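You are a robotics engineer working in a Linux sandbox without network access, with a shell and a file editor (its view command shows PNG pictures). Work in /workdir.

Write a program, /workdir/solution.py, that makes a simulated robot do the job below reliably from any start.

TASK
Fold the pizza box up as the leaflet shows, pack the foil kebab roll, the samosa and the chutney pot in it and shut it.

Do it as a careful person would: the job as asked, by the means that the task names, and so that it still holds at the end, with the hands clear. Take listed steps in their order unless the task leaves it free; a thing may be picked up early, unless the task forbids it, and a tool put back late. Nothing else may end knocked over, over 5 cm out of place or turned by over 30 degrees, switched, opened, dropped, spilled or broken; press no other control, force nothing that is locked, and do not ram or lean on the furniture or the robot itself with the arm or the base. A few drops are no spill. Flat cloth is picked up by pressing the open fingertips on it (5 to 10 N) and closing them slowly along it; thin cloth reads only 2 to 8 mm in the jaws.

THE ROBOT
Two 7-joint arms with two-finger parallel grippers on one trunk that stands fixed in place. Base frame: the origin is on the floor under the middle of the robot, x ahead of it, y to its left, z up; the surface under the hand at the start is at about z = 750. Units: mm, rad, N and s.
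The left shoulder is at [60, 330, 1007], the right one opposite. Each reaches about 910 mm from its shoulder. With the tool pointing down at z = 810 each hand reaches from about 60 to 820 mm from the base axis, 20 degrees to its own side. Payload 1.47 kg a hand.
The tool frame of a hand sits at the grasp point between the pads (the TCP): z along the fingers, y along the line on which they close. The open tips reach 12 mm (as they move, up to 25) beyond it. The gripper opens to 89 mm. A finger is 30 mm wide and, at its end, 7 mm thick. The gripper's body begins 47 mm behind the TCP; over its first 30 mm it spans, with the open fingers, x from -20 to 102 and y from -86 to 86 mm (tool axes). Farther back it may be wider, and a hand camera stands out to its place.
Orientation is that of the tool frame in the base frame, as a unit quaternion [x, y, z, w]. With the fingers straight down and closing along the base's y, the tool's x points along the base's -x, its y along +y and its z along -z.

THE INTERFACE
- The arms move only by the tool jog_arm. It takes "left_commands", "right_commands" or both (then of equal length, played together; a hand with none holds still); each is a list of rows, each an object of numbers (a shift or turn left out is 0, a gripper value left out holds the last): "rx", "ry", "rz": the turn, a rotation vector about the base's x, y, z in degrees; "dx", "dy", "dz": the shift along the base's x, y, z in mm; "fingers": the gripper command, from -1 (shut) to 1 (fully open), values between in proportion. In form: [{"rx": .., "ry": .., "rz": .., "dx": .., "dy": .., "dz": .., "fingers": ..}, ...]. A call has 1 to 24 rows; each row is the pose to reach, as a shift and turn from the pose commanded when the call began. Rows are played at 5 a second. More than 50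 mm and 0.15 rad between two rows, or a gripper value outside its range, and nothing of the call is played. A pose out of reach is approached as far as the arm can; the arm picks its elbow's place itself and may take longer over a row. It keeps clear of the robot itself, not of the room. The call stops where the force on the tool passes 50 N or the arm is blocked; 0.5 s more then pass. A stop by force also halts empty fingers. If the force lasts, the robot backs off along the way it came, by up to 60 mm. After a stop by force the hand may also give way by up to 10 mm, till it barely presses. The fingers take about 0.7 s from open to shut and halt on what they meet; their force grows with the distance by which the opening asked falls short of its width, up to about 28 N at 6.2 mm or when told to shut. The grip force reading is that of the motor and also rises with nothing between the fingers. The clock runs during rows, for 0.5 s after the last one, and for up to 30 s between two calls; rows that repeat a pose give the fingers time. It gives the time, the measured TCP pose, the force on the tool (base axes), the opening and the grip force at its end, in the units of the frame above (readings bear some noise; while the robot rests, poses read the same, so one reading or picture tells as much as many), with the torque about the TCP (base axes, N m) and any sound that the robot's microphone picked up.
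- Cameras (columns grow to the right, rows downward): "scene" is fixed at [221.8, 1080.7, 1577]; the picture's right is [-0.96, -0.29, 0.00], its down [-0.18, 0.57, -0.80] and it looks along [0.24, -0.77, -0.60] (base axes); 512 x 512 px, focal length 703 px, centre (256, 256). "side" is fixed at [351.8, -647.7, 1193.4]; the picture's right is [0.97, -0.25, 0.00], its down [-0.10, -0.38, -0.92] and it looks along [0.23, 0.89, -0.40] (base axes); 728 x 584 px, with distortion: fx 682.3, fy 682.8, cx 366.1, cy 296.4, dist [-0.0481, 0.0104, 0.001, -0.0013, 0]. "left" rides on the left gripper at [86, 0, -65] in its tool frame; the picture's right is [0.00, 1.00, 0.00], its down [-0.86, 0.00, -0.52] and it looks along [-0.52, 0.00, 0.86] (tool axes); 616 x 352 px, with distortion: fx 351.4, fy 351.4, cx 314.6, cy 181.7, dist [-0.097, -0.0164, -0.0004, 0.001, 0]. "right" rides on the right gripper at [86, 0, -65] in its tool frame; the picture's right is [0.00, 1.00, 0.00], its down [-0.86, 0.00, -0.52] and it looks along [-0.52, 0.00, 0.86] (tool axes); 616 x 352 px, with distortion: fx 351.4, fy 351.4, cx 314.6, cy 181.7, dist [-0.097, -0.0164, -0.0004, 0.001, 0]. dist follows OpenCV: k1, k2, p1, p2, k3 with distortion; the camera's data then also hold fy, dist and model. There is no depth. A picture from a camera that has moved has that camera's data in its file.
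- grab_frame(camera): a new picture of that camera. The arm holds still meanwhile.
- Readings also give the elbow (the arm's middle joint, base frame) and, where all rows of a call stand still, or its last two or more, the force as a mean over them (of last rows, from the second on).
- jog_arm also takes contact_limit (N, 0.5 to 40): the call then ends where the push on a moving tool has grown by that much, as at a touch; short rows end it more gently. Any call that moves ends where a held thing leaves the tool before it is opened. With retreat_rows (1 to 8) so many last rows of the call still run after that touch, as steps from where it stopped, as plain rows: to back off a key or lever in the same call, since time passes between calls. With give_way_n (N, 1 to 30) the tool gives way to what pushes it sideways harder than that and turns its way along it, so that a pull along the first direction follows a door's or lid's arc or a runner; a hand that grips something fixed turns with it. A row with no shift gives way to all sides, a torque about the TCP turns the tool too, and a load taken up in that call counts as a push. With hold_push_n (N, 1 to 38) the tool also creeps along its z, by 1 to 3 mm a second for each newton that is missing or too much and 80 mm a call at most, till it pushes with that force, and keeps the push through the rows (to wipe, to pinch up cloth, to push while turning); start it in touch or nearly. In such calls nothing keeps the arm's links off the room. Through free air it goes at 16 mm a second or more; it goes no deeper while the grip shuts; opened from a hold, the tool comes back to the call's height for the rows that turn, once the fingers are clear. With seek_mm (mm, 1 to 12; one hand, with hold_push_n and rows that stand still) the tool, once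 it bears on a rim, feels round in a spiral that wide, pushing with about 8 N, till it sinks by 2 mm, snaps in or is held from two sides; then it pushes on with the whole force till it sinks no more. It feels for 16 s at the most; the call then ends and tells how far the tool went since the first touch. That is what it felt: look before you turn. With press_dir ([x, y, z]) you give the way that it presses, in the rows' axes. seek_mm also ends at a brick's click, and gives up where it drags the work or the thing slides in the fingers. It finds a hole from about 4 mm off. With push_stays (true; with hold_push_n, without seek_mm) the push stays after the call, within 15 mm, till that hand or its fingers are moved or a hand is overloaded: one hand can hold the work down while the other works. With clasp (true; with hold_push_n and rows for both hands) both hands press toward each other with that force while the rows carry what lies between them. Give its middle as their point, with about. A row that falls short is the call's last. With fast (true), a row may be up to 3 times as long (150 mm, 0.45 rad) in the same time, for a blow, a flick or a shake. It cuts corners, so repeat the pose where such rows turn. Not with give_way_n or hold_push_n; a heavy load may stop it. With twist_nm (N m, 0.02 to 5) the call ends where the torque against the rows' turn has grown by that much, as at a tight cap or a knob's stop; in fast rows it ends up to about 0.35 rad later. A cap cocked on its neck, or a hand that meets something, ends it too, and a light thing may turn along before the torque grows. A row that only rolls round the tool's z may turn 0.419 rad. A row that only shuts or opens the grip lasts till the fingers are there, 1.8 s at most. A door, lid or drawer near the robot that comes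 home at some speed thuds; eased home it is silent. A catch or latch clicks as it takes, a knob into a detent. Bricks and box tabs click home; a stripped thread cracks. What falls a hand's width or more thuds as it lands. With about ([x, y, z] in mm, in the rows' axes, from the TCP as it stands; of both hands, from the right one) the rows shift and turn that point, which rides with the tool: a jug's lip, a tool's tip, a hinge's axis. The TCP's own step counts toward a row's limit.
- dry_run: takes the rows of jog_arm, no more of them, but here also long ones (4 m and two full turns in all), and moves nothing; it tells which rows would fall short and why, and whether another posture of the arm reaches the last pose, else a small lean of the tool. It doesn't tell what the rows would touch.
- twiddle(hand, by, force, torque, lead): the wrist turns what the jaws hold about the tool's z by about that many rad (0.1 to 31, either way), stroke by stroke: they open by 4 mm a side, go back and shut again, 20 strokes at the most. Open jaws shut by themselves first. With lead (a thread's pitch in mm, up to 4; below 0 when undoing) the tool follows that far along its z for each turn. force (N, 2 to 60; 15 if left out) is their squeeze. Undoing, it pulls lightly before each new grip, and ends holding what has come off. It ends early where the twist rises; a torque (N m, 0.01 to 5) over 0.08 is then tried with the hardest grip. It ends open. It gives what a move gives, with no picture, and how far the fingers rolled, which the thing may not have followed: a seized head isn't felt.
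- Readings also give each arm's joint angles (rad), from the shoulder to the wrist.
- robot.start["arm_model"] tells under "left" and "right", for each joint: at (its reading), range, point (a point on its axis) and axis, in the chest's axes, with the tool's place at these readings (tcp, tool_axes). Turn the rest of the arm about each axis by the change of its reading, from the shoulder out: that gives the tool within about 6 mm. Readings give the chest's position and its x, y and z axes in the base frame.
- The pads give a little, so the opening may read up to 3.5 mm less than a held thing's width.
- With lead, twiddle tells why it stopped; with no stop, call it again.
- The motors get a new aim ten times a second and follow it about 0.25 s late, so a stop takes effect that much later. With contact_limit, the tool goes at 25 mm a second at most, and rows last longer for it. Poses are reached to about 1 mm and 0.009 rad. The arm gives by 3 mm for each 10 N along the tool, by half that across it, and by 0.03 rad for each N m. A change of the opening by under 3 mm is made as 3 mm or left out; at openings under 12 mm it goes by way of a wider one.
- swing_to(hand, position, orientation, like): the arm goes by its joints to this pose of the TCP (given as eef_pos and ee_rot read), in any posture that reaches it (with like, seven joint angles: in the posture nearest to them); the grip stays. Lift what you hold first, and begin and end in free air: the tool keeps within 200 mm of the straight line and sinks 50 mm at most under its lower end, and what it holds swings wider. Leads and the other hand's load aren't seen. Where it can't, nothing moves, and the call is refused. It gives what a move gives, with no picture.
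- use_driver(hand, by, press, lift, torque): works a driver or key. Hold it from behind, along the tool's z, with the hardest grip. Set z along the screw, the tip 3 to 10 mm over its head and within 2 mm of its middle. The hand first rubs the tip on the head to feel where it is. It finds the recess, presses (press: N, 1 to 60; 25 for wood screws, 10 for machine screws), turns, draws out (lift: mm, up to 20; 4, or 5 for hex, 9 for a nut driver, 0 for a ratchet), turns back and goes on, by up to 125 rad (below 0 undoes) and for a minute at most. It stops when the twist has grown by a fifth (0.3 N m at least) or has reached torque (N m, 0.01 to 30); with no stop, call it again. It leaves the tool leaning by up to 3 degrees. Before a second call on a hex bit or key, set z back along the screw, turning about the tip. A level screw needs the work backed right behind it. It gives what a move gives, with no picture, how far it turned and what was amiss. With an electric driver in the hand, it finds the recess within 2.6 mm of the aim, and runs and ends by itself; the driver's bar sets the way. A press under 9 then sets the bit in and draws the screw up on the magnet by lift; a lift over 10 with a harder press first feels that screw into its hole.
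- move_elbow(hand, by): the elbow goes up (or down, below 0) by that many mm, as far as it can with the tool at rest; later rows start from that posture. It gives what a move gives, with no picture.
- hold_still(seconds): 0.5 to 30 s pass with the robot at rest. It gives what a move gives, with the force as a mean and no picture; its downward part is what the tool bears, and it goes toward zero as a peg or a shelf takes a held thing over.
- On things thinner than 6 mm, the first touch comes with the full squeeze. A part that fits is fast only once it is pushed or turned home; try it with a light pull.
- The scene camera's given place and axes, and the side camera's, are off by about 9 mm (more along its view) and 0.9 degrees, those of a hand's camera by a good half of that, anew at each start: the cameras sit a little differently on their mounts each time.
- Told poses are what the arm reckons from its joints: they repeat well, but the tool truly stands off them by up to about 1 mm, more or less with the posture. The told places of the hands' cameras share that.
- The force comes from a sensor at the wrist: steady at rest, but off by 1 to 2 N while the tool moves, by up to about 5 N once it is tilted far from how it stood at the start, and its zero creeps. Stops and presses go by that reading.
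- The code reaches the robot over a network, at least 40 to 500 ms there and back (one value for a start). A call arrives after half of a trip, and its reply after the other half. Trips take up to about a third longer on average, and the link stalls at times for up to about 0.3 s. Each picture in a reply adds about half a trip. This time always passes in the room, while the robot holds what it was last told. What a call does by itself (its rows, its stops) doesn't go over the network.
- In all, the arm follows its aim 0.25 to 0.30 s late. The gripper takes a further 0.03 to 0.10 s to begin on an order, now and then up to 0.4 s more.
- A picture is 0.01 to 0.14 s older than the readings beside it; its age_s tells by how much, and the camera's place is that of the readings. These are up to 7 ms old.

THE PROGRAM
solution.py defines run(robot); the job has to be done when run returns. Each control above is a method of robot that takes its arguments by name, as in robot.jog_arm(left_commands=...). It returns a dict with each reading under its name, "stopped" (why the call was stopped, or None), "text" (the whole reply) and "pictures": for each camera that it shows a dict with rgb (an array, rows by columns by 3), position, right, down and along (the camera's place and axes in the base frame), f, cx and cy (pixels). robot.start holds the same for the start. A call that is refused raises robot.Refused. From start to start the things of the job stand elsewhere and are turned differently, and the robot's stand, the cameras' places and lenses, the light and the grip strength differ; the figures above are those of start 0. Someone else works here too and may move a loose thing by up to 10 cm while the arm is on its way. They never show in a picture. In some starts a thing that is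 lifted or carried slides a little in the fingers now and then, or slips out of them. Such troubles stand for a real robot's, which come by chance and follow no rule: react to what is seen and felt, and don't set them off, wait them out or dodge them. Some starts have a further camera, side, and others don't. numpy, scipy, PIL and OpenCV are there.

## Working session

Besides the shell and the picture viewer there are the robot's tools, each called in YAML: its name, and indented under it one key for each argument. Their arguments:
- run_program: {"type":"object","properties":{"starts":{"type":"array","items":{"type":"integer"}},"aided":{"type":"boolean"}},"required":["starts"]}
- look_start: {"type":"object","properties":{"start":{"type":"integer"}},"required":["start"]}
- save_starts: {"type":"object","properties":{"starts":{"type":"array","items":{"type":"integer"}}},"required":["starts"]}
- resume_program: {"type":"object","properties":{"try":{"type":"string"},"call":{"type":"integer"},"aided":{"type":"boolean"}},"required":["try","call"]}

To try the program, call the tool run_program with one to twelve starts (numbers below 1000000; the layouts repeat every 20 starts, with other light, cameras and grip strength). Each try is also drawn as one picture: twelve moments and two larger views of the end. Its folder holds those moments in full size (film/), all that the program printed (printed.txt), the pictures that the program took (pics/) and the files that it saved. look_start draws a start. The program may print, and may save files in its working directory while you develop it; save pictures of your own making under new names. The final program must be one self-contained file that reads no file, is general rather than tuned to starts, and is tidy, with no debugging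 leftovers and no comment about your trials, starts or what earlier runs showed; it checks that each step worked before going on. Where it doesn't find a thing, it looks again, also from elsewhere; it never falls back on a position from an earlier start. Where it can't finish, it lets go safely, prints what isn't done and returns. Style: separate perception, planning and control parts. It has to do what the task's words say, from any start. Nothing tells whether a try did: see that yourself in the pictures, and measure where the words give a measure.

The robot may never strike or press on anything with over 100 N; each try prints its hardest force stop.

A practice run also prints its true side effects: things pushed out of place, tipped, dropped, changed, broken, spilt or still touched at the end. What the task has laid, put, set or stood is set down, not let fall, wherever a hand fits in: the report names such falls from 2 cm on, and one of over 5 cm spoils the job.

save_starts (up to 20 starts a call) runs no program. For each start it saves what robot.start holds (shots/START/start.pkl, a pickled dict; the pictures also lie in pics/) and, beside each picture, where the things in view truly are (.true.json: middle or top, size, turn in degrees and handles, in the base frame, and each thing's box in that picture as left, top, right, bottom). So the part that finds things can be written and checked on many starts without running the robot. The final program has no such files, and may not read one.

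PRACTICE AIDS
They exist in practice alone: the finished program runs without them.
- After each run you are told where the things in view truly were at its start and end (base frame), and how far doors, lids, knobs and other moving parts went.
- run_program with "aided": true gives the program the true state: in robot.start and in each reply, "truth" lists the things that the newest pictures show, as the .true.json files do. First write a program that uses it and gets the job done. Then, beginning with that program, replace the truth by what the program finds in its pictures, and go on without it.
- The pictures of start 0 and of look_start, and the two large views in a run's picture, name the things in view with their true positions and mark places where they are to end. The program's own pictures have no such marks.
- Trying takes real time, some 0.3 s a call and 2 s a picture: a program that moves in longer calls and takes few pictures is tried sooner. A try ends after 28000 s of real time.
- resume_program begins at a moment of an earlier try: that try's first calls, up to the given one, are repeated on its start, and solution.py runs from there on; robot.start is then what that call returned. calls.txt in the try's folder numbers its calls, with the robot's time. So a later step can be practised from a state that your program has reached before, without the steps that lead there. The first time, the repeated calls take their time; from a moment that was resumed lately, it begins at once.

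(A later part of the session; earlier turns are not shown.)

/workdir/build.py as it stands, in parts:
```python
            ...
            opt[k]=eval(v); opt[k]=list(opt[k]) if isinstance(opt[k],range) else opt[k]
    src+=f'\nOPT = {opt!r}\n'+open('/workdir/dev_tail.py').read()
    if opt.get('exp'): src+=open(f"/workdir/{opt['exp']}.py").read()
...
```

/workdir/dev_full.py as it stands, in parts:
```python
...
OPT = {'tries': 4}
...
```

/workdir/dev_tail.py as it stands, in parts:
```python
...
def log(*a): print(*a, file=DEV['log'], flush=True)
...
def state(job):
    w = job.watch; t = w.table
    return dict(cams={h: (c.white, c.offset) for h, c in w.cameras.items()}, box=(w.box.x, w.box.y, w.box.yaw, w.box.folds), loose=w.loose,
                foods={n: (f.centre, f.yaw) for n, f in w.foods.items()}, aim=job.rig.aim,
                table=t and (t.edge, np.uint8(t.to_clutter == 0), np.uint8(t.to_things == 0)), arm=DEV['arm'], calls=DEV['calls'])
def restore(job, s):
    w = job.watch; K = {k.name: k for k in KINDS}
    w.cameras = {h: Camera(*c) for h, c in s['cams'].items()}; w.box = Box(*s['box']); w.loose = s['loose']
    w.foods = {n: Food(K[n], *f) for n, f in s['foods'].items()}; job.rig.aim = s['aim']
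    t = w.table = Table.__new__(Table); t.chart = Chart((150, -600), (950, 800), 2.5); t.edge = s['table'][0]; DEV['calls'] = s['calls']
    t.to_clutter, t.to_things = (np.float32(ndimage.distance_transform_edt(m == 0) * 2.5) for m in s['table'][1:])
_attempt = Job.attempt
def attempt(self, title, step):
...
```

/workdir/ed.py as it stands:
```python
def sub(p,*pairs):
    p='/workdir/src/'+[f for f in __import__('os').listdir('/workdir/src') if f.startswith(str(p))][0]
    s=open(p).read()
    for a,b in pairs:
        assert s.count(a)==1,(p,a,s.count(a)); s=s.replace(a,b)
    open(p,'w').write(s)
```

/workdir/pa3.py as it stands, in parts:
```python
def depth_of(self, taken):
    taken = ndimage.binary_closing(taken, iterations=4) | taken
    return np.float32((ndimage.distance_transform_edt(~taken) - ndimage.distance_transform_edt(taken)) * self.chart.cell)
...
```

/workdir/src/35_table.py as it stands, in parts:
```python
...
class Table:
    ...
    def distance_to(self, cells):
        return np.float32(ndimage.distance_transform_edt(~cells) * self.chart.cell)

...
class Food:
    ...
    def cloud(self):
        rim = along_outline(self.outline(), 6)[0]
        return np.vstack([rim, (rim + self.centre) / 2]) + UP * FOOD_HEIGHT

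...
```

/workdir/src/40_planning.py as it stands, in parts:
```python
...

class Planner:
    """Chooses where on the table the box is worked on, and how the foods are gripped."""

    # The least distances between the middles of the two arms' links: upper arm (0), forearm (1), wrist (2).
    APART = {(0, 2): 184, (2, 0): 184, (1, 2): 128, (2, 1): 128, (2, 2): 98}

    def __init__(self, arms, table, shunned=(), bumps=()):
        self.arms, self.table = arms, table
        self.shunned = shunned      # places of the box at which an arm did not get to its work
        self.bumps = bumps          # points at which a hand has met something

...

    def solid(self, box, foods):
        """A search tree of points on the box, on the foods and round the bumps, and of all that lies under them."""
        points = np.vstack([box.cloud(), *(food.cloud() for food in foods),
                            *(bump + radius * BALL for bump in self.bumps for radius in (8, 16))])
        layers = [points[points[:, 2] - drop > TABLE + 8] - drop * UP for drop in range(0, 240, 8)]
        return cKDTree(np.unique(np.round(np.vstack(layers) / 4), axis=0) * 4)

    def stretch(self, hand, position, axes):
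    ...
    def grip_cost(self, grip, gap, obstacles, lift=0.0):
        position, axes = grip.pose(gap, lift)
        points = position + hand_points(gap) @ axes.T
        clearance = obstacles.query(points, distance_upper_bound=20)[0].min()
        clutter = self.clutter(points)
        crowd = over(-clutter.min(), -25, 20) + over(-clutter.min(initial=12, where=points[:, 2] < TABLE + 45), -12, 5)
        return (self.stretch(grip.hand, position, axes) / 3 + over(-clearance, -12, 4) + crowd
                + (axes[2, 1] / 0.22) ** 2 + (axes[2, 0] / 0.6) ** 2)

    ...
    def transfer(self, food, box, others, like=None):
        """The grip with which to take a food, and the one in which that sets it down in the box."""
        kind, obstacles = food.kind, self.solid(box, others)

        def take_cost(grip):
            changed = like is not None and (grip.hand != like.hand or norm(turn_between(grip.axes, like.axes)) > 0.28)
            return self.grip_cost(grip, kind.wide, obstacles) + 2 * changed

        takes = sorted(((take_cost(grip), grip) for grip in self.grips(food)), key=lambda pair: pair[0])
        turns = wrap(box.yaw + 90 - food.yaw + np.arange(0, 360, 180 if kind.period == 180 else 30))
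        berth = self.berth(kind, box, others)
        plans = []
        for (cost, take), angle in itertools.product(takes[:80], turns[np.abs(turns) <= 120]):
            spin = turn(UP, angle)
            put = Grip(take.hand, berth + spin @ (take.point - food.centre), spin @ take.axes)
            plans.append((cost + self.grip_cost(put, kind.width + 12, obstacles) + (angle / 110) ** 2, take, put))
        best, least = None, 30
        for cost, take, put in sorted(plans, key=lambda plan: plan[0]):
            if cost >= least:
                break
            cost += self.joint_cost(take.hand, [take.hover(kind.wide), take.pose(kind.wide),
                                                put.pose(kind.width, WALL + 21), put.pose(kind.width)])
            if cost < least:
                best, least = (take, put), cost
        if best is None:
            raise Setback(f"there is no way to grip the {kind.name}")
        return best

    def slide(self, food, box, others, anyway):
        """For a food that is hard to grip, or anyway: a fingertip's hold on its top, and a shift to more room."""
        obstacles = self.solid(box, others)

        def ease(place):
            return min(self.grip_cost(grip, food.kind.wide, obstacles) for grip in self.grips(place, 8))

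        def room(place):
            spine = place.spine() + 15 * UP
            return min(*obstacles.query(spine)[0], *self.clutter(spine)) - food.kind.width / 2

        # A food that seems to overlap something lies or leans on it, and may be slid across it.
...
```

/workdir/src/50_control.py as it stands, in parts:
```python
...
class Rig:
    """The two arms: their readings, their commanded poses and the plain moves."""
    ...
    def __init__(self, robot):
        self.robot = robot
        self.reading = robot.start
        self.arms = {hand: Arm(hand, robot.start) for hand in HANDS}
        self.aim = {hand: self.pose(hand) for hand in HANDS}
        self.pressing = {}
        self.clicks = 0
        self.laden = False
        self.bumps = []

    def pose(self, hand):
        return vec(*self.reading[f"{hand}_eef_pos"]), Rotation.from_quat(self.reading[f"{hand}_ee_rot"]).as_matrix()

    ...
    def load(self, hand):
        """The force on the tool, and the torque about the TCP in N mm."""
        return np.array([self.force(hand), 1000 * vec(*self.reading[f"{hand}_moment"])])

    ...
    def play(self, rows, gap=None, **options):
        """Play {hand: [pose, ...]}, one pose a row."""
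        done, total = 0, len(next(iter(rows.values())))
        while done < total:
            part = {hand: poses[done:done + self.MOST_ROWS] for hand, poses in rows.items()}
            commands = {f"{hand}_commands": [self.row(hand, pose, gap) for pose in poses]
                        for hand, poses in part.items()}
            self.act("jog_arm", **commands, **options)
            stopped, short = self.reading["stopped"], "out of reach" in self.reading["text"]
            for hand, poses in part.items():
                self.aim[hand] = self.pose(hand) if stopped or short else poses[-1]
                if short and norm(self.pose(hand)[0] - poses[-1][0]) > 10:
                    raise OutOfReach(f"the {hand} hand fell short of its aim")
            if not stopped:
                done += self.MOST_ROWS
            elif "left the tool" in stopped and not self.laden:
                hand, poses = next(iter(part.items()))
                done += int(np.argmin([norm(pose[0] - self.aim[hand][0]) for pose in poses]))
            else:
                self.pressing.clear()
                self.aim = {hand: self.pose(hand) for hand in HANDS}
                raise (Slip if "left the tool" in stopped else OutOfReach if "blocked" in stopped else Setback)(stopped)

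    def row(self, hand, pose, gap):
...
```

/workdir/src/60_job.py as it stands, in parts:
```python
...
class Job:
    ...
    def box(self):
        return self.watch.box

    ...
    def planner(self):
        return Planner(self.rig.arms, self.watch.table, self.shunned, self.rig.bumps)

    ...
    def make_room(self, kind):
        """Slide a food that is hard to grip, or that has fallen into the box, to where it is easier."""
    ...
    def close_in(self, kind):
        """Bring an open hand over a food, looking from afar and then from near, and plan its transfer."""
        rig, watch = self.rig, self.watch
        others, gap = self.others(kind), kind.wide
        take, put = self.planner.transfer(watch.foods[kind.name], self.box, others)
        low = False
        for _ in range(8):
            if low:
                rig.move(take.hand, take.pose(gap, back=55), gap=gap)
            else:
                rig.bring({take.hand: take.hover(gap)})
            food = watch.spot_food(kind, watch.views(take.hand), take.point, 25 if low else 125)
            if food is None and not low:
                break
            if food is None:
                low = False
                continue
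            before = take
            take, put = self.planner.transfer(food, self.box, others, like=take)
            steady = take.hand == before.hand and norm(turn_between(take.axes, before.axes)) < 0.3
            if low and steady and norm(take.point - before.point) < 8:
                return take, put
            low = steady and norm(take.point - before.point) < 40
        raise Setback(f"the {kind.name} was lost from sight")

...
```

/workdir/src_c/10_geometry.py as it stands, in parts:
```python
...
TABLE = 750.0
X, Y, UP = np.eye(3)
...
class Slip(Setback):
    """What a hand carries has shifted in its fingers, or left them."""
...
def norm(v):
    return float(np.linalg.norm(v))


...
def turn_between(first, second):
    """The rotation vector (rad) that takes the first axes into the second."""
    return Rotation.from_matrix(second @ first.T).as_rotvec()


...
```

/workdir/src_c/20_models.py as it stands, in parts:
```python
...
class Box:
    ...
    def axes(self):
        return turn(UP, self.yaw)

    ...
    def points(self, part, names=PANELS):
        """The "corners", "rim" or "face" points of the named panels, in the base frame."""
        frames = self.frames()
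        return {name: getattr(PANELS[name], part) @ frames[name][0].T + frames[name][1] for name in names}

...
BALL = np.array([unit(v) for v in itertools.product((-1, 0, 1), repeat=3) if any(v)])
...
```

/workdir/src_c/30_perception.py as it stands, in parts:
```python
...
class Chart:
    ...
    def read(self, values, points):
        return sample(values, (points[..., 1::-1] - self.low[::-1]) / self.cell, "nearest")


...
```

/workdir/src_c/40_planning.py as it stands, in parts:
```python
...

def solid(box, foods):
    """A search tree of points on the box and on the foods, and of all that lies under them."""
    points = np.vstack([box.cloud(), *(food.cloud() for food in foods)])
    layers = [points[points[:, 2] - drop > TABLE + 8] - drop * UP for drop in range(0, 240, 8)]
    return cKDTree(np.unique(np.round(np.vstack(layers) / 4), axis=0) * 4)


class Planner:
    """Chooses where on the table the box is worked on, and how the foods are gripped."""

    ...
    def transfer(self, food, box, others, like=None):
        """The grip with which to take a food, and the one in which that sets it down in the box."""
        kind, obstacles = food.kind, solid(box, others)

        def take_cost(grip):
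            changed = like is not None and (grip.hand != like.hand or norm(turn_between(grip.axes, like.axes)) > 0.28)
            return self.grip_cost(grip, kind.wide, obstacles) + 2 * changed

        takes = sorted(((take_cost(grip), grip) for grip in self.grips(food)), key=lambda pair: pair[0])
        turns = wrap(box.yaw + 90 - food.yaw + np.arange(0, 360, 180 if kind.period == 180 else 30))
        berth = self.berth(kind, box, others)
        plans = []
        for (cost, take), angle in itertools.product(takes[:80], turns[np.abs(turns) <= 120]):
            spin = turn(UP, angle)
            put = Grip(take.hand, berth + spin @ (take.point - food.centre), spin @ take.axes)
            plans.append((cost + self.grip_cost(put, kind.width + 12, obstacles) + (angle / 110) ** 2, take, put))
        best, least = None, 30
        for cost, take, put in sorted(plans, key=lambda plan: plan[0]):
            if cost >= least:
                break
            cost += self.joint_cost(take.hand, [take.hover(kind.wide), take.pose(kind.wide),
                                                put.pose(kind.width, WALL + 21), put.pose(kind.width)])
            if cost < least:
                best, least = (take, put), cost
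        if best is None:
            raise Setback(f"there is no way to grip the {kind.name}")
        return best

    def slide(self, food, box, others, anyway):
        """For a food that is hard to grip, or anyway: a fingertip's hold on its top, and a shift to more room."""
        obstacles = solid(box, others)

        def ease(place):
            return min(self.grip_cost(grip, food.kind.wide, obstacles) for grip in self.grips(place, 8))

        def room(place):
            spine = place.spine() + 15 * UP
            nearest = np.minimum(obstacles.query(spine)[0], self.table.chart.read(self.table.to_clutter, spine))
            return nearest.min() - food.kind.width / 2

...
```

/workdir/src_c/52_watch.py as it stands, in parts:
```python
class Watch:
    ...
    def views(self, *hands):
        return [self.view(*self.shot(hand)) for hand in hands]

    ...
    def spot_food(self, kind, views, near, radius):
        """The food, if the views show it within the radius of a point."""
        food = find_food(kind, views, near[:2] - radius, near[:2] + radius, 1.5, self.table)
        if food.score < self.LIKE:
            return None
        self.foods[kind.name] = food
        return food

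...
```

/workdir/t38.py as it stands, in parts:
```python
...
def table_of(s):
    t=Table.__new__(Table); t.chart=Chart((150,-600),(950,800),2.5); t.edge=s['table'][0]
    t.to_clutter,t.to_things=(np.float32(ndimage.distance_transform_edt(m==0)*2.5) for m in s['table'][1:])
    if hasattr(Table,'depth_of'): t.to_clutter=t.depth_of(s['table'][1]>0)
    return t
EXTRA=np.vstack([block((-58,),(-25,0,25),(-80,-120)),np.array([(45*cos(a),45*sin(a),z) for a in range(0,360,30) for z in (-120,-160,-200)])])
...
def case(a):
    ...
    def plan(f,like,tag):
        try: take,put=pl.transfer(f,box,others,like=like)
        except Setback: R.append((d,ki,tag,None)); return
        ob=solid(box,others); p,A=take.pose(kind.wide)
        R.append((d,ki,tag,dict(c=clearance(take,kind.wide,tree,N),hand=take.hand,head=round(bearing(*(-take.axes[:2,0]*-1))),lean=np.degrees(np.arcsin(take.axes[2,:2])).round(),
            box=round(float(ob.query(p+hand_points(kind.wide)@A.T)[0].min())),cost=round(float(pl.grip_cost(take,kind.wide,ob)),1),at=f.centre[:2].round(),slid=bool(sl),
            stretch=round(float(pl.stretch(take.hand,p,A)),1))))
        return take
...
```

```bash
cd /workdir; python3 - <<'EOF'
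from ed import sub
sub(60,("""            food = watch.spot_food(kind, watch.views(take.hand), take.point, 25 if low else 125)
""","""            last, before = watch.foods[kind.name], take
            food = watch.spot_food(kind, watch.views(take.hand), take.point, 25 if low else 125)
"""),
("""            before = take
            take, put = self.planner.transfer(food, self.box, others, like=take)
            steady = take.hand == before.hand and norm(turn_between(take.axes, before.axes)) < 0.3
            if low and steady and norm(take.point - before.point) < 8:
                return take, put
            low = steady and norm(take.point - before.point) < 40
""","""            moved = norm(food.centre - last.centre) > 40
            if moved:
                self.make_room(kind)
            take, put = self.planner.transfer(watch.foods[kind.name], self.box, others, like=None if moved else take)
            steady = not moved and take.hand == before.hand and norm(turn_between(take.axes, before.axes)) < 0.3
            if low and steady and norm(take.point - before.point) < 8:
                return take, put
            low = steady
"""))
s=open('dev_tail.py').read()
s=s.replace("np.uint8(t.to_clutter == 0)","np.uint8(t.to_clutter <= 0)")
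s=s.replace("""    t.to_clutter, t.to_things = (np.float32(ndimage.distance_transform_edt(m == 0) * 2.5) for m in s['table'][1:])
""","""    c, g = (m > 0 for m in s['table'][1:]); t.to_clutter, t.to_things = t.distance_to(c) - t.distance_to(~c), t.distance_to(g)
""")
s+="""
_probe = Rig.probe
def probe(self, hand, *a):
    before = self.load(hand); n = len(self.bumps)
    try: _probe(self, hand, *a)
    except Setback:
        log('BUMP', self.load(hand) - before, self.bumps[n:], 'tcp', self.pose(hand)[0]); raise
Rig.probe = probe
if OPT.get('blind'): Planner.clutter = lambda self, points: np.full(points.shape[:-1], 100.0)
"""
open('dev_tail.py','w').write(s)
s=open('t38.py').read()
s=s.replace("    if hasattr(Table,'depth_of'): t.to_clutter=t.depth_of(s['table'][1]>0)\n","    c=ndimage.binary_closing(s['table'][1]>0,iterations=4); t.to_clutter=t.distance_to(c)-t.distance_to(~c)\n").replace("ob=solid(box,others)","ob=pl.solid(box,others)")
open('t38.py','w').write(s)
EOF
cat build.py; python3 build.py tries=4; awk 'length>120' src/*.py; cat lg.sh
```

```text
"""build.py final | build.py [key=value ...]  (steps=range(..), tries=, true_food=1, resume=RUN:stepindex)"""
import glob,sys,pickle,zlib,base64
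src=''.join(open(f).read() for f in sorted(glob.glob('/workdir/src/*.py')))
if sys.argv[1:]!=['final']:
    opt={}
    for a in sys.argv[1:]:
        k,v=a.split('=',1)
        if k=='resume':
            r,i=v.split(':'); st=pickle.load(open(glob.glob(f'/workdir/runs/{r}*/dev.pkl')[0],'rb'))['states']
            t=[k for k in st if i in k][0]; opt['state']=base64.b64encode(zlib.compress(st[t])).decode(); print(t,'call',pickle.loads(st[t])['calls'])
        else:
            opt[k]=eval(v); opt[k]=list(opt[k]) if isinstance(opt[k],range) else opt[k]
    src+=f'\nOPT = {opt!r}\n'+open('/workdir/dev_tail.py').read()
    if opt.get('exp'): src+=open(f"/workdir/{opt['exp']}.py").read()
compile(src,'solution.py','exec'); open('/workdir/solution.py','w').write(src); print(src.count('\n'),'lines')
2286 lines
#!/bin/bash
# lg.sh run 'from' 'to' [width]
sed -n "/$2/,/$3/p" runs/$1/log.txt | sed -E 's/ (ls|rs|lfe|rfe|lbe|rbe)=(8[3-9]|9[0-2])//g; s/ fw=(89|90|91) wt=9[0-9] iw=8[0-9]//; s/, 75[0-2].0\]/]/; s/\.0([],\ ])/\1/g; s/ jog_//; s/  +/ /g; s/; the commanded pose.*//' | cut -c1-${4:-200}
```

```bash
cd /workdir; python3 build.py tries=4 blind=1
```

```text
2286 lines
```

run_program:
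  starts: [144]
  aided: true

```text
start 144: the program ran to its end; ended at 1104 s after 602 calls; force stops 0; side effects: none; picture: runs/131_start144/film.png
truly, at the start (base frame, mm): pizza box middle [477.0, 23.0, 751.0], turned 11.0 degrees; foil kebab roll middle [693.0, 51.0, 764.0], turned -76.0 degrees; pizza box inside top [477.0, 25.0, 753.0], turned 11.0 degrees; samosa middle [680.0, 164.0, 764.0], turned 103.0 degrees; chutney pot middle [665.0, -167.0, 764.0], turned 25.0 degrees; pizza box lid middle [433.0, 260.0, 751.0], turned to 0.0 degrees (shut 90.0, open 0.0); pizza box left lid wing middle [326.0, 244.0, 751.0], turned to 0.0 degrees (shut 90.0, open 0.0); pizza box back wall middle [455.0, 144.0, 751.0], turned to 0.0 degrees (shut 90.0, open 0.0); pizza box left back ear middle [339.0, 122.0, 751.0], turned to 0.0 degrees (shut 90.0, open 0.0); pizza box lid flap middle [412.0, 372.0, 751.0], turned to 0.0 degrees (shut 90.0, open 0.0); pizza box right lid wing middle [538.0, 284.0, 751.0], turned to 0.0 degrees (shut 90.0, open 0.0); toothpick holder middle [379.0, -261.0, 764.0], turned -46.0 degrees; pizza box right back ear middle [571.0, 165.0, 751.0], turned to 0.0 degrees (shut 90.0, open 0.0); pizza box left front ear middle [384.0, -119.0, 751.0], turned to -0.0 degrees (shut 90.0, open 0.0); holder cap middle [354.0, -284.0, 764.0], turned -49.0 degrees; pizza box inner wall middle [511.0, -156.0, 751.0], turned to -0.0 degrees (shut 90.0, open 0.0)
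truly, at the end (base frame, mm): pizza box middle [416.0, -48.0, 751.0], turned 9.0 degrees; foil kebab roll middle [449.0, -20.0, 767.0], turned -80.0 degrees; pizza box inside top [416.0, -46.0, 753.0], turned 9.0 degrees; samosa middle [368.0, -9.0, 767.0], turned 99.0 degrees; chutney pot middle [386.0, -77.0, 767.0], turned 3.0 degrees; holder cap middle [354.0, -284.0, 764.0], turned -49.0 degrees; toothpick holder middle [379.0, -261.0, 764.0], turned -46.0 degrees; pizza box wall top middle [431.0, -140.0, 804.0], turned to 93.6 degrees (shut 90.0, open 0.0); pizza box left front ear middle [370.0, -150.0, 778.0], turned to 89.6 degrees (shut 90.0, open 0.0); pizza box front wall middle [432.0, -143.0, 778.0], turned to 89.5 degrees (shut 90.0, open 0.0); pizza box inner wall middle [431.0, -136.0, 778.0], turned to 85.6 degrees (shut 90.0, open 0.0); pizza box lid flap middle [429.0, -129.0, 779.0], turned to 99.2 degrees (shut 90.0, open 0.0); curry plate middle [396.0, -417.0, 764.0], turned -50.0 degrees; jug lid middle [582.0, -502.0, 970.0], turned 28.0 degrees; pizza box left lid wing middle [329.0, -60.0, 781.0], turned to 88.0 degrees (shut 90.0, open 0.0); pizza box left side middle [326.0, -62.0, 778.0], turned to 89.9 degrees (shut 90.0, open 0.0)
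truly, parts that move: pizza box lid turns from 90 (shut) to 0 (open) degrees: 0 at the start, -1.1 to 90.9 on the way, 90.9 at the end; pizza box left lid wing turns from 90 (shut) to 0 (open) degrees: 0 at the start, -0.2 to 95.9 on the way, 88 at the end; pizza box back wall turns from 90 (shut) to 0 (open) degrees: 0 at the start, -0.3 to 90.5 on the way, 90.5 at the end; pizza box left back ear turns from 90 (shut) to 0 (open) degrees: 0 at the start, -74.2 to 152 on the way, 90 at the end; pizza box lid flap turns from 90 (shut) to 0 (open) degrees: 0 at the start, 0 to 170.1 on the way, 99.2 at the end; pizza box right lid wing turns from 90 (shut) to 0 (open) degrees: 0 at the start, 0 to 93.6 on the way, 88 at the end; pizza box right back ear turns from 90 (shut) to 0 (open) degrees: 0 at the start, -76.1 to 152.1 on the way, 90 at the end; pizza box left front ear turns from 90 (shut) to 0 (open) degrees: -0 at the start, -74.3 to 153.1 on the way, 89.6 at the end
The box is packed and shut.
```

```bash
cd /workdir; grep -n "SETBACK\|BUMP\|^STEP pack\|^FOOD" runs/131_start144/log.txt | cut -c1-200 | tail -30; python3 - <<'EOF'
import pickle,glob
for d in sorted(glob.glob('runs/*/dev.pkl')):
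    pass
import re
# which aided runs show a moved food or a slip
for f in sorted(glob.glob('runs/*/log.txt')):
    s=open(f).read()
    if 'STEP pack' in s and 'SETBACK' in s[s.index('STEP pack'):]: print(f[5:-8],[l[8:50] for l in s[s.index('STEP pack'):].split('\n') if l.startswith('SETBACK')][:3])
EOF
```

```text
259:FOOD 35 chutney pot s=0.00 [ 454.6 -153.6] 0 ([665.0, -167.0, 764.0], 25.0, 0)
365:FOOD 40 foil kebab roll s=0.08 [490.8 234.2] 139 ([693.0, 51.0, 764.0], -76.0, 0)
366:FOOD 40 samosa s=0.00 [470.8 119.2] 0 ([680.0, 164.0, 764.0], 103.0, 0)
367:FOOD 40 chutney pot s=0.00 [470.8 119.2] 0 ([665.0, -167.0, 764.0], 25.0, 0)
405:FOOD 43 foil kebab roll s=0.18 [316.4 261.6] 41 ([693.0, 51.0, 764.0], -76.0, 0)
406:FOOD 43 samosa s=0.00 [316.4 219.1] 0 ([680.0, 164.0, 764.0], 103.0, 0)
407:FOOD 43 chutney pot s=0.00 [316.4 291.6] 0 ([665.0, -167.0, 764.0], 25.0, 0)
451:FOOD 46 foil kebab roll s=0.20 [199.4 188.6] 60 ([693.0, 51.0, 764.0], -76.0, 0)
452:FOOD 46 samosa s=0.01 [311.9 193.6] 79 ([680.0, 164.0, 764.0], 103.0, 0)
453:FOOD 46 chutney pot s=0.00 [199.4  78.6] 0 ([665.0, -167.0, 764.0], 25.0, 0)
489:FOOD 49 foil kebab roll s=0.06 [527.1 138.5] 90 ([693.0, 51.0, 764.0], -76.0, 0)
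490:FOOD 49 samosa s=0.00 [432.1 131. ] 0 ([680.0, 164.0, 764.0], 103.0, 0)
491:FOOD 49 chutney pot s=0.00 [432.1 131. ] 0 ([665.0, -167.0, 764.0], 25.0, 0)
507:STEP pack the foil kebab roll call 452 cpu 22
523:FOOD 53 foil kebab roll s=0.76 [691.5  48.5] 104 ([693.0, 51.0, 764.0], -76.0, 0)
525:FOOD 54 foil kebab roll s=0.74 [691.   49.5] 104 ([693.0, 51.0, 764.0], -76.0, 0)
551:FOOD 56 foil kebab roll s=0.53 [446.6 -14.9] 97 ([450.0, -16.0, 767.0], -82.0, 0)
553:STEP pack the samosa call 495 cpu 25
555:FOOD 57 samosa s=0.89 [684.9 167.9] 106 ([680.0, 164.0, 764.0], 103.0, 0)
557:FOOD 58 samosa s=0.96 [686.  167.5] 104 ([680.0, 164.0, 764.0], 103.0, 0)
585:FOOD 60 foil kebab roll s=0.53 [449.6 -16.6] 97 ([450.0, -16.0, 767.0], -82.0, 0)
586:FOOD 60 samosa s=0.95 [373.1  -1.6] 99 ([369.0, -4.0, 767.0], 98.0, 0)
588:STEP pack the chutney pot call 526 cpu 28
591:FOOD 61 chutney pot s=0.92 [ 665. -166.] 0 ([665.0, -167.0, 764.0], 25.0, 0)
593:FOOD 62 chutney pot s=0.26 [ 637.5 -139.5] 0 ([614.0, -135.0, 764.0], 23.0, 0)
595:FOOD 63 chutney pot s=0.88 [ 616. -134.] 0 ([614.0, -135.0, 764.0], 23.0, 0)
597:FOOD 64 chutney pot s=0.90 [ 614.  -134.5] 0 ([614.0, -135.0, 764.0], 23.0, 0)
623:FOOD 66 foil kebab roll s=0.53 [451.1 -16.3] 97 ([450.0, -16.0, 767.0], -82.0, 0)
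624:FOOD 66 samosa s=0.95 [373.1  -1.3] 99 ([369.0, -4.0, 767.0], 98.0, 0)
625:FOOD 66 chutney pot s=0.99 [383.6 -70.3] 0 ([385.0, -72.0, 767.0], 1.0, 0)
059_start0 ['swing_to was refused: it found no way ther', 'swing_to was refused: it found no way ther']
059_start1 ['swing_to was refused: it found no way ther', 'swing_to was refused: it found no way ther']
059_start14 ['stopped in row 1 (right hand): the held th', 'stopped in row 9 (left hand): the force on', 'stopped in row 9 (left hand): the force on']
059_start5 ['stopped in row 3 (left hand): the held thi', 'stopped in row 4 (left hand): the held thi']
060_start0 ['a wing slipped from the fingers line [1914', 'a wing slipped from the fingers line [1914']
063_start10 ['the box has been moved line [1921, 1742, 1']
063_start4 ['stopped in row 9 (left hand): the force on', 'the samosa is not in the fingers line [192', 'stopped in row 10 (left hand): the force o']
063_start6 ['the samosa is not in the fingers line [192']
063_start7 ['stopped in row 8 (right hand): the force o']
064_start21 ['stopped in row 8 (left hand): the arm was ']
064_start34 ['the samosa is not in the fingers line [196']
071_start40 ['the samosa is not in the fingers line [203']
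071_start41 ['stopped in row 14 (left hand): the arm was', 'stopped in row 14 (left hand): the arm was', 'stopped in row 14 (left hand): the arm was']
071_start42 ['the foil kebab roll is not in the fingers ', 'the samosa is not in the fingers line [203']
071_start51 ['the foil kebab roll is not in the fingers ', 'the foil kebab roll is not in the fingers ', 'stopped in row 5 (left hand): the arm was ']
075_start44 ['stopped in row 9 (left hand): the force on']
075_start47 ['the samosa is not in the fingers line [204']
075_start54 ['the samosa is not in the fingers line [204', 'the samosa was lost from sight line [2049,', 'stopped in row 3 (left hand): the force on']
075_start71 ['the box was not made out line [2049, 1927,']
078_start40 ["test drop line [2149, 1949, 1985, 2174] ['", 'stopped in row 5 (left hand): the force on', "test drop line [2149, 1949, 1985, 2174] ['"]
078_start43 ["test drop line [2149, 1949, 1985, 2174] ['", 'the foil kebab roll was lost from sight li', 'the foil kebab roll was lost from sight li']
078_start45 ["test drop line [2149, 1949, 1985, 2174] ['", 'the foil kebab roll was lost from sight li', 'stopped in row 5 (left hand): the force on']
078_start48 ["test drop line [2149, 1949, 1985, 2174] ['", "test drop line [2149, 1949, 1985, 2174] ['", 'the box has been moved line [2149, 1949, 1']
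078_start51 ["test drop line [2149, 1949, 1985, 2174] ['", "test drop line [2149, 1949, 1985, 2174] ['", "test drop line [2149, 1949, 1985, 2174] ['"]
078_start54 ["test drop line [2149, 1949, 1985, 2174] ['", "test drop line [2149, 1949, 1985, 2174] ['", 'stopped in row 7 (right hand): the force o']
078_start56 ['the foil kebab roll is not in the fingers ', 'the foil kebab roll is not in the fingers ', 'the foil kebab roll is not in the fingers ']
078_start58 ["test drop line [2149, 1949, 1985, 2174] ['", "test drop line [2149, 1949, 1985, 2174] ['", 'stopped in row 12 (right hand): the force ']
110_start40 ["test drop line [2197, 2211] ['logged', 'fa", 'the samosa was lost from sight line [2197,', 'stopped in row 3 (left hand): the force on']
114_start43 ["test drop line [2197, 2211] ['logged', 'fa"]
115_start45 ["test drop line [2197, 2211] ['logged', 'fa", 'stopped in row 5 (left hand): the force on', 'stopped in row 13 (right hand): the force ']
116_start48 ["test drop line [2197, 2211] ['logged', 'fa", 'the box has been moved line [2197, 2212, 1', 'the box has been moved line [2197, 2212, 1']
117_start51 ["test drop line [2197, 2211] ['logged', 'fa", 'the chutney pot is not in the fingers line', 'the chutney pot is not in the fingers line']
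118_start54 ["test drop line [2197, 2211] ['logged', 'fa", 'stopped in row 7 (right hand): the force o', 'stopped in row 4 (left hand): the force on']
119_start45 ["test drop line [2206, 2220] ['logged', 'fa", 'the foil kebab roll is not in the fingers ', 'the foil kebab roll is not in the fingers ']
120_start48 ["test drop line [2206, 2220] ['logged', 'fa"]
121_start54 ["test drop line [2206, 2220] ['logged', 'fa", 'the samosa was lost from sight line [2206,', 'stopped in row 7 (right hand): the force o']
122_start54 ["test drop line [2208, 2222] ['logged', 'fa", 'stopped in row 7 (right hand): the force o', 'the samosa is not in the fingers line [220']
```

```bash
cd /workdir; python3 build.py tries=4 blind=1 'steps=[11,12,13]' after_drop=536 "resume=131_start144:pack the samosa"
```

```text
pack the samosa call 495
2286 lines
```

resume_program:
  try: "123_start144"
  call: 536
  aided: true

```text
start 144: the program ran to its end; ended at 1139 s after 72 calls; force stops 0; side effects: none; picture: runs/132_start144/film.png
truly, at the start (base frame, mm): pizza box middle [477.0, 23.0, 751.0], turned 11.0 degrees; foil kebab roll middle [693.0, 51.0, 764.0], turned -76.0 degrees; pizza box inside top [477.0, 25.0, 753.0], turned 11.0 degrees; samosa middle [680.0, 164.0, 764.0], turned 103.0 degrees; chutney pot middle [665.0, -167.0, 764.0], turned 25.0 degrees; pizza box lid middle [433.0, 260.0, 751.0], turned to 0.0 degrees (shut 90.0, open 0.0); pizza box left lid wing middle [326.0, 244.0, 751.0], turned to 0.0 degrees (shut 90.0, open 0.0); pizza box back wall middle [455.0, 144.0, 751.0], turned to 0.0 degrees (shut 90.0, open 0.0); pizza box left back ear middle [339.0, 122.0, 751.0], turned to 0.0 degrees (shut 90.0, open 0.0); pizza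 box lid flap middle [412.0, 372.0, 751.0], turned to 0.0 degrees (shut 90.0, open 0.0); pizza box right lid wing middle [538.0, 284.0, 751.0], turned to 0.0 degrees (shut 90.0, open 0.0); toothpick holder middle [379.0, -261.0, 764.0], turned -46.0 degrees; pizza box right back ear middle [571.0, 165.0, 751.0], turned to 0.0 degrees (shut 90.0, open 0.0); pizza box left front ear middle [384.0, -119.0, 751.0], turned to -0.0 degrees (shut 90.0, open 0.0); holder cap middle [354.0, -284.0, 764.0], turned -49.0 degrees; pizza box inner wall middle [511.0, -156.0, 751.0], turned to -0.0 degrees (shut 90.0, open 0.0)
truly, at the end (base frame, mm): pizza box middle [416.0, -45.0, 751.0], turned 8.0 degrees; foil kebab roll middle [450.0, -18.0, 767.0], turned -81.0 degrees; pizza box inside top [416.0, -43.0, 753.0], turned 8.0 degrees; samosa middle [705.0, 116.0, 764.0], turned 99.0 degrees; chutney pot middle [665.0, -167.0, 764.0], turned 25.0 degrees; pizza box lid flap middle [375.0, 248.0, 874.0], turned to 98.7 degrees (shut 90.0, open 0.0); pizza box left lid wing middle [285.0, 162.0, 831.0], turned to 46.7 degrees (shut 90.0, open 0.0); pizza box lid middle [385.0, 179.0, 815.0], turned to -0.9 degrees (shut 90.0, open 0.0); holder cap middle [354.0, -284.0, 764.0], turned -49.0 degrees; toothpick holder middle [379.0, -261.0, 764.0], turned -46.0 degrees; pizza box wall top middle [429.0, -137.0, 804.0], turned to 93.6 degrees (shut 90.0, open 0.0); pizza box right lid wing middle [485.0, 189.0, 831.0], turned to 50.4 degrees (shut 90.0, open 0.0); pizza box left front ear middle [368.0, -146.0, 778.0], turned to 89.6 degrees (shut 90.0, open 0.0); pizza box front wall middle [430.0, -141.0, 778.0], turned to 89.5 degrees (shut 90.0, open 0.0); pizza box inner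 wall middle [429.0, -134.0, 778.0], turned to 85.7 degrees (shut 90.0, open 0.0); curry plate middle [396.0, -417.0, 764.0], turned -50.0 degrees
truly, parts that move: pizza box lid turns from 90 (shut) to 0 (open) degrees: 0 at the start, -0.9 to 2.4 on the way, -0.9 at the end; pizza box left lid wing turns from 90 (shut) to 0 (open) degrees: 0 at the start, 0 to 94.9 on the way, 46.7 at the end; pizza box back wall turns from 90 (shut) to 0 (open) degrees: 0 at the start, -0.3 to 74.2 on the way, 26.8 at the end; pizza box left back ear turns from 90 (shut) to 0 (open) degrees: 0 at the start, -74.3 to 153.9 on the way, 87.1 at the end; pizza box lid flap turns from 90 (shut) to 0 (open) degrees: 0 at the start, 0 to 168.7 on the way, 98.7 at the end; pizza box right lid wing turns from 90 (shut) to 0 (open) degrees: 0 at the start, 0 to 95.2 on the way, 50.4 at the end; pizza box right back ear turns from 90 (shut) to 0 (open) degrees: 0 at the start, -76.6 to 151.3 on the way, 85.4 at the end; pizza box left front ear turns from 90 (shut) to 0 (open) degrees: -0 at the start, -74.4 to 152.6 on the way, 89.6 at the end
Setback in the step 'pack the samosa': test drop
Setback in the step 'pack the samosa': stopped in row 8 (left hand): the force on the tool changed by as much as was asked; the commanded pose now lies on the row's line, as far along as the tool got
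Setback in the step 'pack the samosa': stopped in row 7 (left hand): the force on the tool changed by as much as was asked; the commanded pose now lies on the row's line, as far along as the tool got
Setback in the step 'pack the samosa': stopped in row 8 (left hand): the force on the tool changed by as much as was asked; the commanded pose now lies on the row's line, as far along as the tool got
Not done: pack the samosa; pack the chutney pot; shut the lid
```

```bash
cd /workdir; grep -n -B2 "BUMP" -A1 runs/132_start144/log.txt | cut -c1-170; grep -n "^FOOD.*samosa" runs/132_start144/log.txt | cut -c1-150; python3 - <<'EOF'
import pickle
D=pickle.load(open('runs/132_start144/dev.pkl','rb'))
T={}
for s in D['shots']: T.update(s['truth'])
print(T['box leaflet'])
EOF
```

```text
23-  # 558 1034.2 jog_ l [712.5 125.  826.8] F[-0.2  0.7  0.4] g70.8/0.1 [[416.0, -45.0, 751.0] 8.0 ls=90 rs=90 lfe=90 rfe=90 rbe=85 fw=90 wt=94 iw=86 l=-1 lf=99 llw=47 r
24-  # 559 1036.7 jog_ l [713.5 124.4 794.2] F[-0.2  0.7  0.4] g70.8/0.0 [[416.0, -45.0, 751.0] 8.0 ls=90 rs=90 lfe=90 rfe=90 rbe=85 fw=90 wt=94 iw=86 l=-1 lf=99 llw=47 r
25:BUMP [[ 0.  0.  0.]
26- [10. 10.  0.]] [] tcp [713.5 124.4 794.2]
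--
48-  # 581 1083.8 jog_ l [715.1 124.3 825.8] F[-0.4  0.4  0.5] g71.3/0.0 [[416.0, -45.0, 751.0] 8.0 ls=90 rs=90 lfe=90 rfe=90 rbe=85 fw=90 wt=94 iw=86 l=-1 lf=99 llw=47 r
49-  # 582 1086.1 jog_ l [714.7 124.6 794.3] F[-0.8  1.   0.6] g71.3/0.0 [[416.0, -45.0, 751.0] 8.0 ls=90 rs=90 lfe=90 rfe=90 rbe=85 fw=90 wt=94 iw=86 l=-1 lf=99 llw=47 r
50:BUMP [[ -0.4   0.6   0.1]
51- [-80.  -70.   20. ]] [] tcp [714.7 124.6 794.3]
--
73-  # 604 1130.0 jog_ l [711.7 124.3 825.9] F[-0.1  0.5  0.2] g71.3/0.0 [[416.0, -45.0, 751.0] 8.0 ls=90 rs=90 lfe=90 rfe=90 rbe=85 fw=90 wt=94 iw=86 l=-1 lf=99 llw=47 r
74-  # 605 1132.6 jog_ l [712.4 125.2 790.6] F[-0.8  0.9  0.3] g71.3/0.1 [[416.0, -45.0, 751.0] 8.0 ls=90 rs=90 lfe=90 rfe=90 rbe=85 fw=90 wt=94 iw=86 l=-1 lf=99 llw=47 r
75:BUMP [[  -0.7    0.4    0.1]
76- [ -40.  -100.     0. ]] [] tcp [712.4 125.2 790.6]
16:FOOD 5 samosa s=0.78 [709.  116.5] 98 ([705.0, 116.0, 764.0], 99.0, 0)
20:FOOD 6 samosa s=0.86 [711.4 117.9] 94 ([705.0, 116.0, 764.0], 99.0, 0)
22:FOOD 7 samosa s=0.95 [710.7 118.6] 101 ([705.0, 116.0, 764.0], 99.0, 0)
41:FOOD 13 samosa s=0.78 [709.  116.5] 98 ([705.0, 116.0, 764.0], 99.0, 0)
45:FOOD 14 samosa s=0.86 [711.4 117.9] 94 ([705.0, 116.0, 764.0], 99.0, 0)
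47:FOOD 15 samosa s=0.95 [712.2 118.6] 99 ([705.0, 116.0, 764.0], 99.0, 0)
66:FOOD 21 samosa s=0.78 [709.  116.5] 98 ([705.0, 116.0, 764.0], 99.0, 0)
70:FOOD 22 samosa s=0.86 [711.4 117.9] 97 ([705.0, 116.0, 764.0], 99.0, 0)
72:FOOD 23 samosa s=0.94 [710.4 118.7] 101 ([705.0, 116.0, 764.0], 99.0, 0)
{'name': 'box leaflet', 'centre': [840.0, -35.0, 878.0], 'size': [400.0, 188.0, 257.0], 'yaw': -91.0, 'tilt': 0, 'foot_top_z': [750.0, 1007.0]}
```

```bash
cd /workdir; cp src_c/50_control.py src/; cp src_c/55_skills.py src/; python3 - <<'EOF'
from ed import sub
sub(50,("""        self.clicks = 0
        self.laden = False
""","""        self.clicks = 0
        self.laden = False
        self.bumps = []         # the tool's poses at which a move was stopped
"""),
("""                raise (Slip if "left the tool" in stopped else OutOfReach if "blocked" in stopped else Setback)(stopped)
""","""                if "left the tool" in stopped:
                    raise Slip(stopped)
                self.bumps += map(self.pose, rows)
                raise (OutOfReach if "blocked" in stopped else Setback)(stopped)
"""))
sub(40,("""    def solid(self, box, foods):
        \"\"\"A search tree of points on the box, on the foods and round the bumps, and of all that lies under them.\"\"\"
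        points = np.vstack([box.cloud(), *(food.cloud() for food in foods),
                            *(bump + radius * BALL for bump in self.bumps for radius in (8, 16))])
        layers = [points[points[:, 2] - drop > TABLE + 8] - drop * UP for drop in range(0, 240, 8)]
        return cKDTree(np.unique(np.round(np.vstack(layers) / 4), axis=0) * 4)
""","""    def bump_cost(self, position, axes):
        \"\"\"The cost of a tool pose that is like one in which a hand has met something.\"\"\"
        return sum(6 * np.exp(-(norm((position - at)[:2]) / 45) ** 2 - (norm(turn_between(axes, held)) / 0.8) ** 2)
                   for at, held in self.bumps)
"""),
("""class Planner:
""","""def solid(box, foods):
    \"\"\"A search tree of points on the box and on the foods, and of all that lies under them.\"\"\"
    points = np.vstack([box.cloud(), *(food.cloud() for food in foods)])
    layers = [points[points[:, 2] - drop > TABLE + 8] - drop * UP for drop in range(0, 240, 8)]
    return cKDTree(np.unique(np.round(np.vstack(layers) / 4), axis=0) * 4)


class Planner:
"""),
("# points at which a hand has met something","# the tool's poses in which a hand has met something"),
("kind, obstacles = food.kind, self.solid(box, others)","kind, obstacles = food.kind, solid(box, others)"),
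("obstacles = self.solid(box, others)\n","obstacles = solid(box, others)\n"),
("""                + (axes[2, 1] / 0.22) ** 2 + (axes[2, 0] / 0.6) ** 2)""","""                + self.bump_cost(position, axes) + (axes[2, 1] / 0.22) ** 2 + (axes[2, 0] / 0.6) ** 2)"""))
s=open('dev_tail.py').read(); i=s.index("_probe = Rig.probe"); j=s.index("if OPT.get('blind')"); open('dev_tail.py','w').write(s[:i]+s[j:])
s=open('t38.py').read().replace("ob=pl.solid(","ob=solid("); open('t38.py','w').write(s)
EOF
awk 'length>120' src/*.py; diff -r src_c src | head -150; python3 build.py tries=5 blind=1 'steps=[11,12,13]' after_drop=536 "resume=131_start144:pack the samosa"
```

```text
diff -r src_c/35_table.py src/35_table.py
33c33
<         taken = ndimage.binary_opening(taken, iterations=2)
---
>         taken = ndimage.binary_closing(ndimage.binary_opening(taken, iterations=2), iterations=4)
38c38
<         self.to_clutter = np.float32(ndimage.distance_transform_edt(~taken) * chart.cell)
---
>         self.to_clutter = self.distance_to(taken) - self.distance_to(~taken)
41c41,44
<         self.to_things = np.float32(ndimage.distance_transform_edt(~taken) * chart.cell)
---
>         self.to_things = self.distance_to(taken)
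> 
>     def distance_to(self, cells):
>         return np.float32(ndimage.distance_transform_edt(~cells) * self.chart.cell)
diff -r src_c/40_planning.py src/40_planning.py
168c168
<     def __init__(self, arms, table, shunned=()):
---
>     def __init__(self, arms, table, shunned=(), bumps=()):
170a171
>         self.bumps = bumps          # the tool's poses in which a hand has met something
174a176,184
>     def clutter(self, points):
>         """How far the points lie from the clutter on the table; below zero, how deep within it."""
>         return self.table.chart.read(self.table.to_clutter, points)
> 
>     def bump_cost(self, position, axes):
>         """The cost of a tool pose that is like one in which a hand has met something."""
>         return sum(6 * np.exp(-(norm((position - at)[:2]) / 45) ** 2 - (norm(turn_between(axes, held)) / 0.8) ** 2)
>                    for at, held in self.bumps)
> 
204c214
<                 overhang.append(over(-self.table.chart.read(self.table.to_clutter, camera), -80, 80))
---
>                 overhang.append(over(-np.maximum(self.clutter(camera), 0), -80, 80))
262,264c272,275
<         clutter = self.table.chart.read(self.table.to_clutter, points).min()
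<         return (self.stretch(grip.hand, position, axes) / 3 + over(-clearance, -12, 4) + over(-clutter, -25, 20)
<                 + (axes[2, 1] / 0.22) ** 2 + (axes[2, 0] / 0.6) ** 2)
---
>         clutter = self.clutter(points)
>         crowd = over(-clutter.min(), -25, 20) + over(-clutter.min(initial=12, where=points[:, 2] < TABLE + 45), -12, 5)
>         return (self.stretch(grip.hand, position, axes) / 3 + over(-clearance, -12, 4) + crowd
>                 + self.bump_cost(position, axes) + (axes[2, 1] / 0.22) ** 2 + (axes[2, 0] / 0.6) ** 2)
349,350c360
<             nearest = np.minimum(obstacles.query(spine)[0], self.table.chart.read(self.table.to_clutter, spine))
<             return nearest.min() - food.kind.width / 2
---
>             return min(*obstacles.query(spine)[0], *self.clutter(spine)) - food.kind.width / 2
diff -r src_c/50_control.py src/50_control.py
20a21
>         self.bumps = []         # the tool's poses at which a move was stopped
78c79,82
<                 raise (Slip if "left the tool" in stopped else OutOfReach if "blocked" in stopped else Setback)(stopped)
---
>                 if "left the tool" in stopped:
>                     raise Slip(stopped)
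>                 self.bumps += map(self.pose, rows)
>                 raise (OutOfReach if "blocked" in stopped else Setback)(stopped)
diff -r src_c/60_job.py src/60_job.py
25c25
<         return Planner(self.rig.arms, self.watch.table, self.shunned)
---
>         return Planner(self.rig.arms, self.watch.table, self.shunned, self.rig.bumps)
46a47
>         self.rig.bumps.clear()
330a332
>             last, before = watch.foods[kind.name], take
337,339c339,343
<             before = take
<             take, put = self.planner.transfer(food, self.box, others, like=take)
<             steady = take.hand == before.hand and norm(turn_between(take.axes, before.axes)) < 0.3
---
>             moved = norm(food.centre - last.centre) > 40
>             if moved:
>                 self.make_room(kind)
>             take, put = self.planner.transfer(watch.foods[kind.name], self.box, others, like=None if moved else take)
>             steady = not moved and take.hand == before.hand and norm(turn_between(take.axes, before.axes)) < 0.3
342c346
<             low = steady and norm(take.point - before.point) < 40
---
>             low = steady
pack the samosa call 495
2270 lines
```

resume_program:
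  try: "123_start144"
  call: 536
  aided: true

```text
start 144: the program ran to its end; ended at 1297 s after 165 calls; force stops 0; side effects: none; picture: runs/133_start144/film.png
truly, at the start (base frame, mm): pizza box middle [477.0, 23.0, 751.0], turned 11.0 degrees; foil kebab roll middle [693.0, 51.0, 764.0], turned -76.0 degrees; pizza box inside top [477.0, 25.0, 753.0], turned 11.0 degrees; samosa middle [680.0, 164.0, 764.0], turned 103.0 degrees; chutney pot middle [665.0, -167.0, 764.0], turned 25.0 degrees; pizza box lid middle [433.0, 260.0, 751.0], turned to 0.0 degrees (shut 90.0, open 0.0); pizza box left lid wing middle [326.0, 244.0, 751.0], turned to 0.0 degrees (shut 90.0, open 0.0); pizza box back wall middle [455.0, 144.0, 751.0], turned to 0.0 degrees (shut 90.0, open 0.0); pizza box left back ear middle [339.0, 122.0, 751.0], turned to 0.0 degrees (shut 90.0, open 0.0); pizza box lid flap middle [412.0, 372.0, 751.0], turned to 0.0 degrees (shut 90.0, open 0.0); pizza box right lid wing middle [538.0, 284.0, 751.0], turned to 0.0 degrees (shut 90.0, open 0.0); toothpick holder middle [379.0, -261.0, 764.0], turned -46.0 degrees; pizza box right back ear middle [571.0, 165.0, 751.0], turned to 0.0 degrees (shut 90.0, open 0.0); pizza box left front ear middle [384.0, -119.0, 751.0], turned to -0.0 degrees (shut 90.0, open 0.0); holder cap middle [354.0, -284.0, 764.0], turned -49.0 degrees; pizza box inner wall middle [511.0, -156.0, 751.0], turned to -0.0 degrees (shut 90.0, open 0.0)
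truly, at the end (base frame, mm): pizza box middle [413.0, -48.0, 751.0], turned 9.0 degrees; foil kebab roll middle [447.0, -20.0, 767.0], turned -81.0 degrees; pizza box inside top [413.0, -46.0, 753.0], turned 9.0 degrees; samosa middle [365.0, -12.0, 767.0], turned 100.0 degrees; chutney pot middle [381.0, -77.0, 767.0], turned -24.0 degrees; holder cap middle [354.0, -284.0, 764.0], turned -49.0 degrees; toothpick holder middle [379.0, -261.0, 764.0], turned -46.0 degrees; pizza box wall top middle [428.0, -140.0, 804.0], turned to 93.4 degrees (shut 90.0, open 0.0); pizza box front wall middle [428.0, -143.0, 778.0], turned to 89.5 degrees (shut 90.0, open 0.0); pizza box inner wall middle [427.0, -136.0, 778.0], turned to 85.8 degrees (shut 90.0, open 0.0); pizza box lid flap middle [426.0, -130.0, 778.0], turned to 98.5 degrees (shut 90.0, open 0.0); curry plate middle [396.0, -417.0, 764.0], turned -50.0 degrees; jug lid middle [582.0, -502.0, 970.0], turned 28.0 degrees; pizza box left lid wing middle [326.0, -60.0, 781.0], turned to 88.0 degrees (shut 90.0, open 0.0); pizza box left side middle [323.0, -62.0, 778.0], turned to 89.7 degrees (shut 90.0, open 0.0); pizza box lid middle [413.0, -43.0, 802.0], turned to 90.9 degrees (shut 90.0, open 0.0)
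truly, parts that move: pizza box lid turns from 90 (shut) to 0 (open) degrees: 0 at the start, -1.3 to 90.9 on the way, 90.9 at the end; pizza box left lid wing turns from 90 (shut) to 0 (open) degrees: 0 at the start, 0 to 92.8 on the way, 88 at the end; pizza box back wall turns from 90 (shut) to 0 (open) degrees: 0 at the start, 0 to 90.5 on the way, 90.5 at the end; pizza box left back ear turns from 90 (shut) to 0 (open) degrees: 0 at the start, 0 to 90 on the way, 90 at the end; pizza box lid flap turns from 90 (shut) to 0 (open) degrees: 0 at the start, 0 to 98.7 on the way, 98.5 at the end; pizza box right lid wing turns from 90 (shut) to 0 (open) degrees: 0 at the start, 0 to 93.9 on the way, 88 at the end; pizza box right back ear turns from 90 (shut) to 0 (open) degrees: 0 at the start, 0 to 90 on the way, 90 at the end; pizza box left front ear turns from 90 (shut) to 0 (open) degrees: -0 at the start, -0 to -0 on the way, -0 at the end
Setback in the step 'pack the samosa': test drop
Setback in the step 'pack the samosa': stopped in row 8 (left hand): the force on the tool changed by as much as was asked; the commanded pose now lies on the row's line, as far along as the tool got
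Setback in the step 'pack the samosa': stopped in row 9 (left hand): the force on the tool changed by as much as was asked; the commanded pose now lies on the row's line, as far along as the tool got
The box is packed and shut.
```

```bash
cd /workdir; python3 build.py tries=5 'steps=[11]' after_drop=536 "resume=131_start144:pack the samosa"
```

```text
pack the samosa call 495
2270 lines
```

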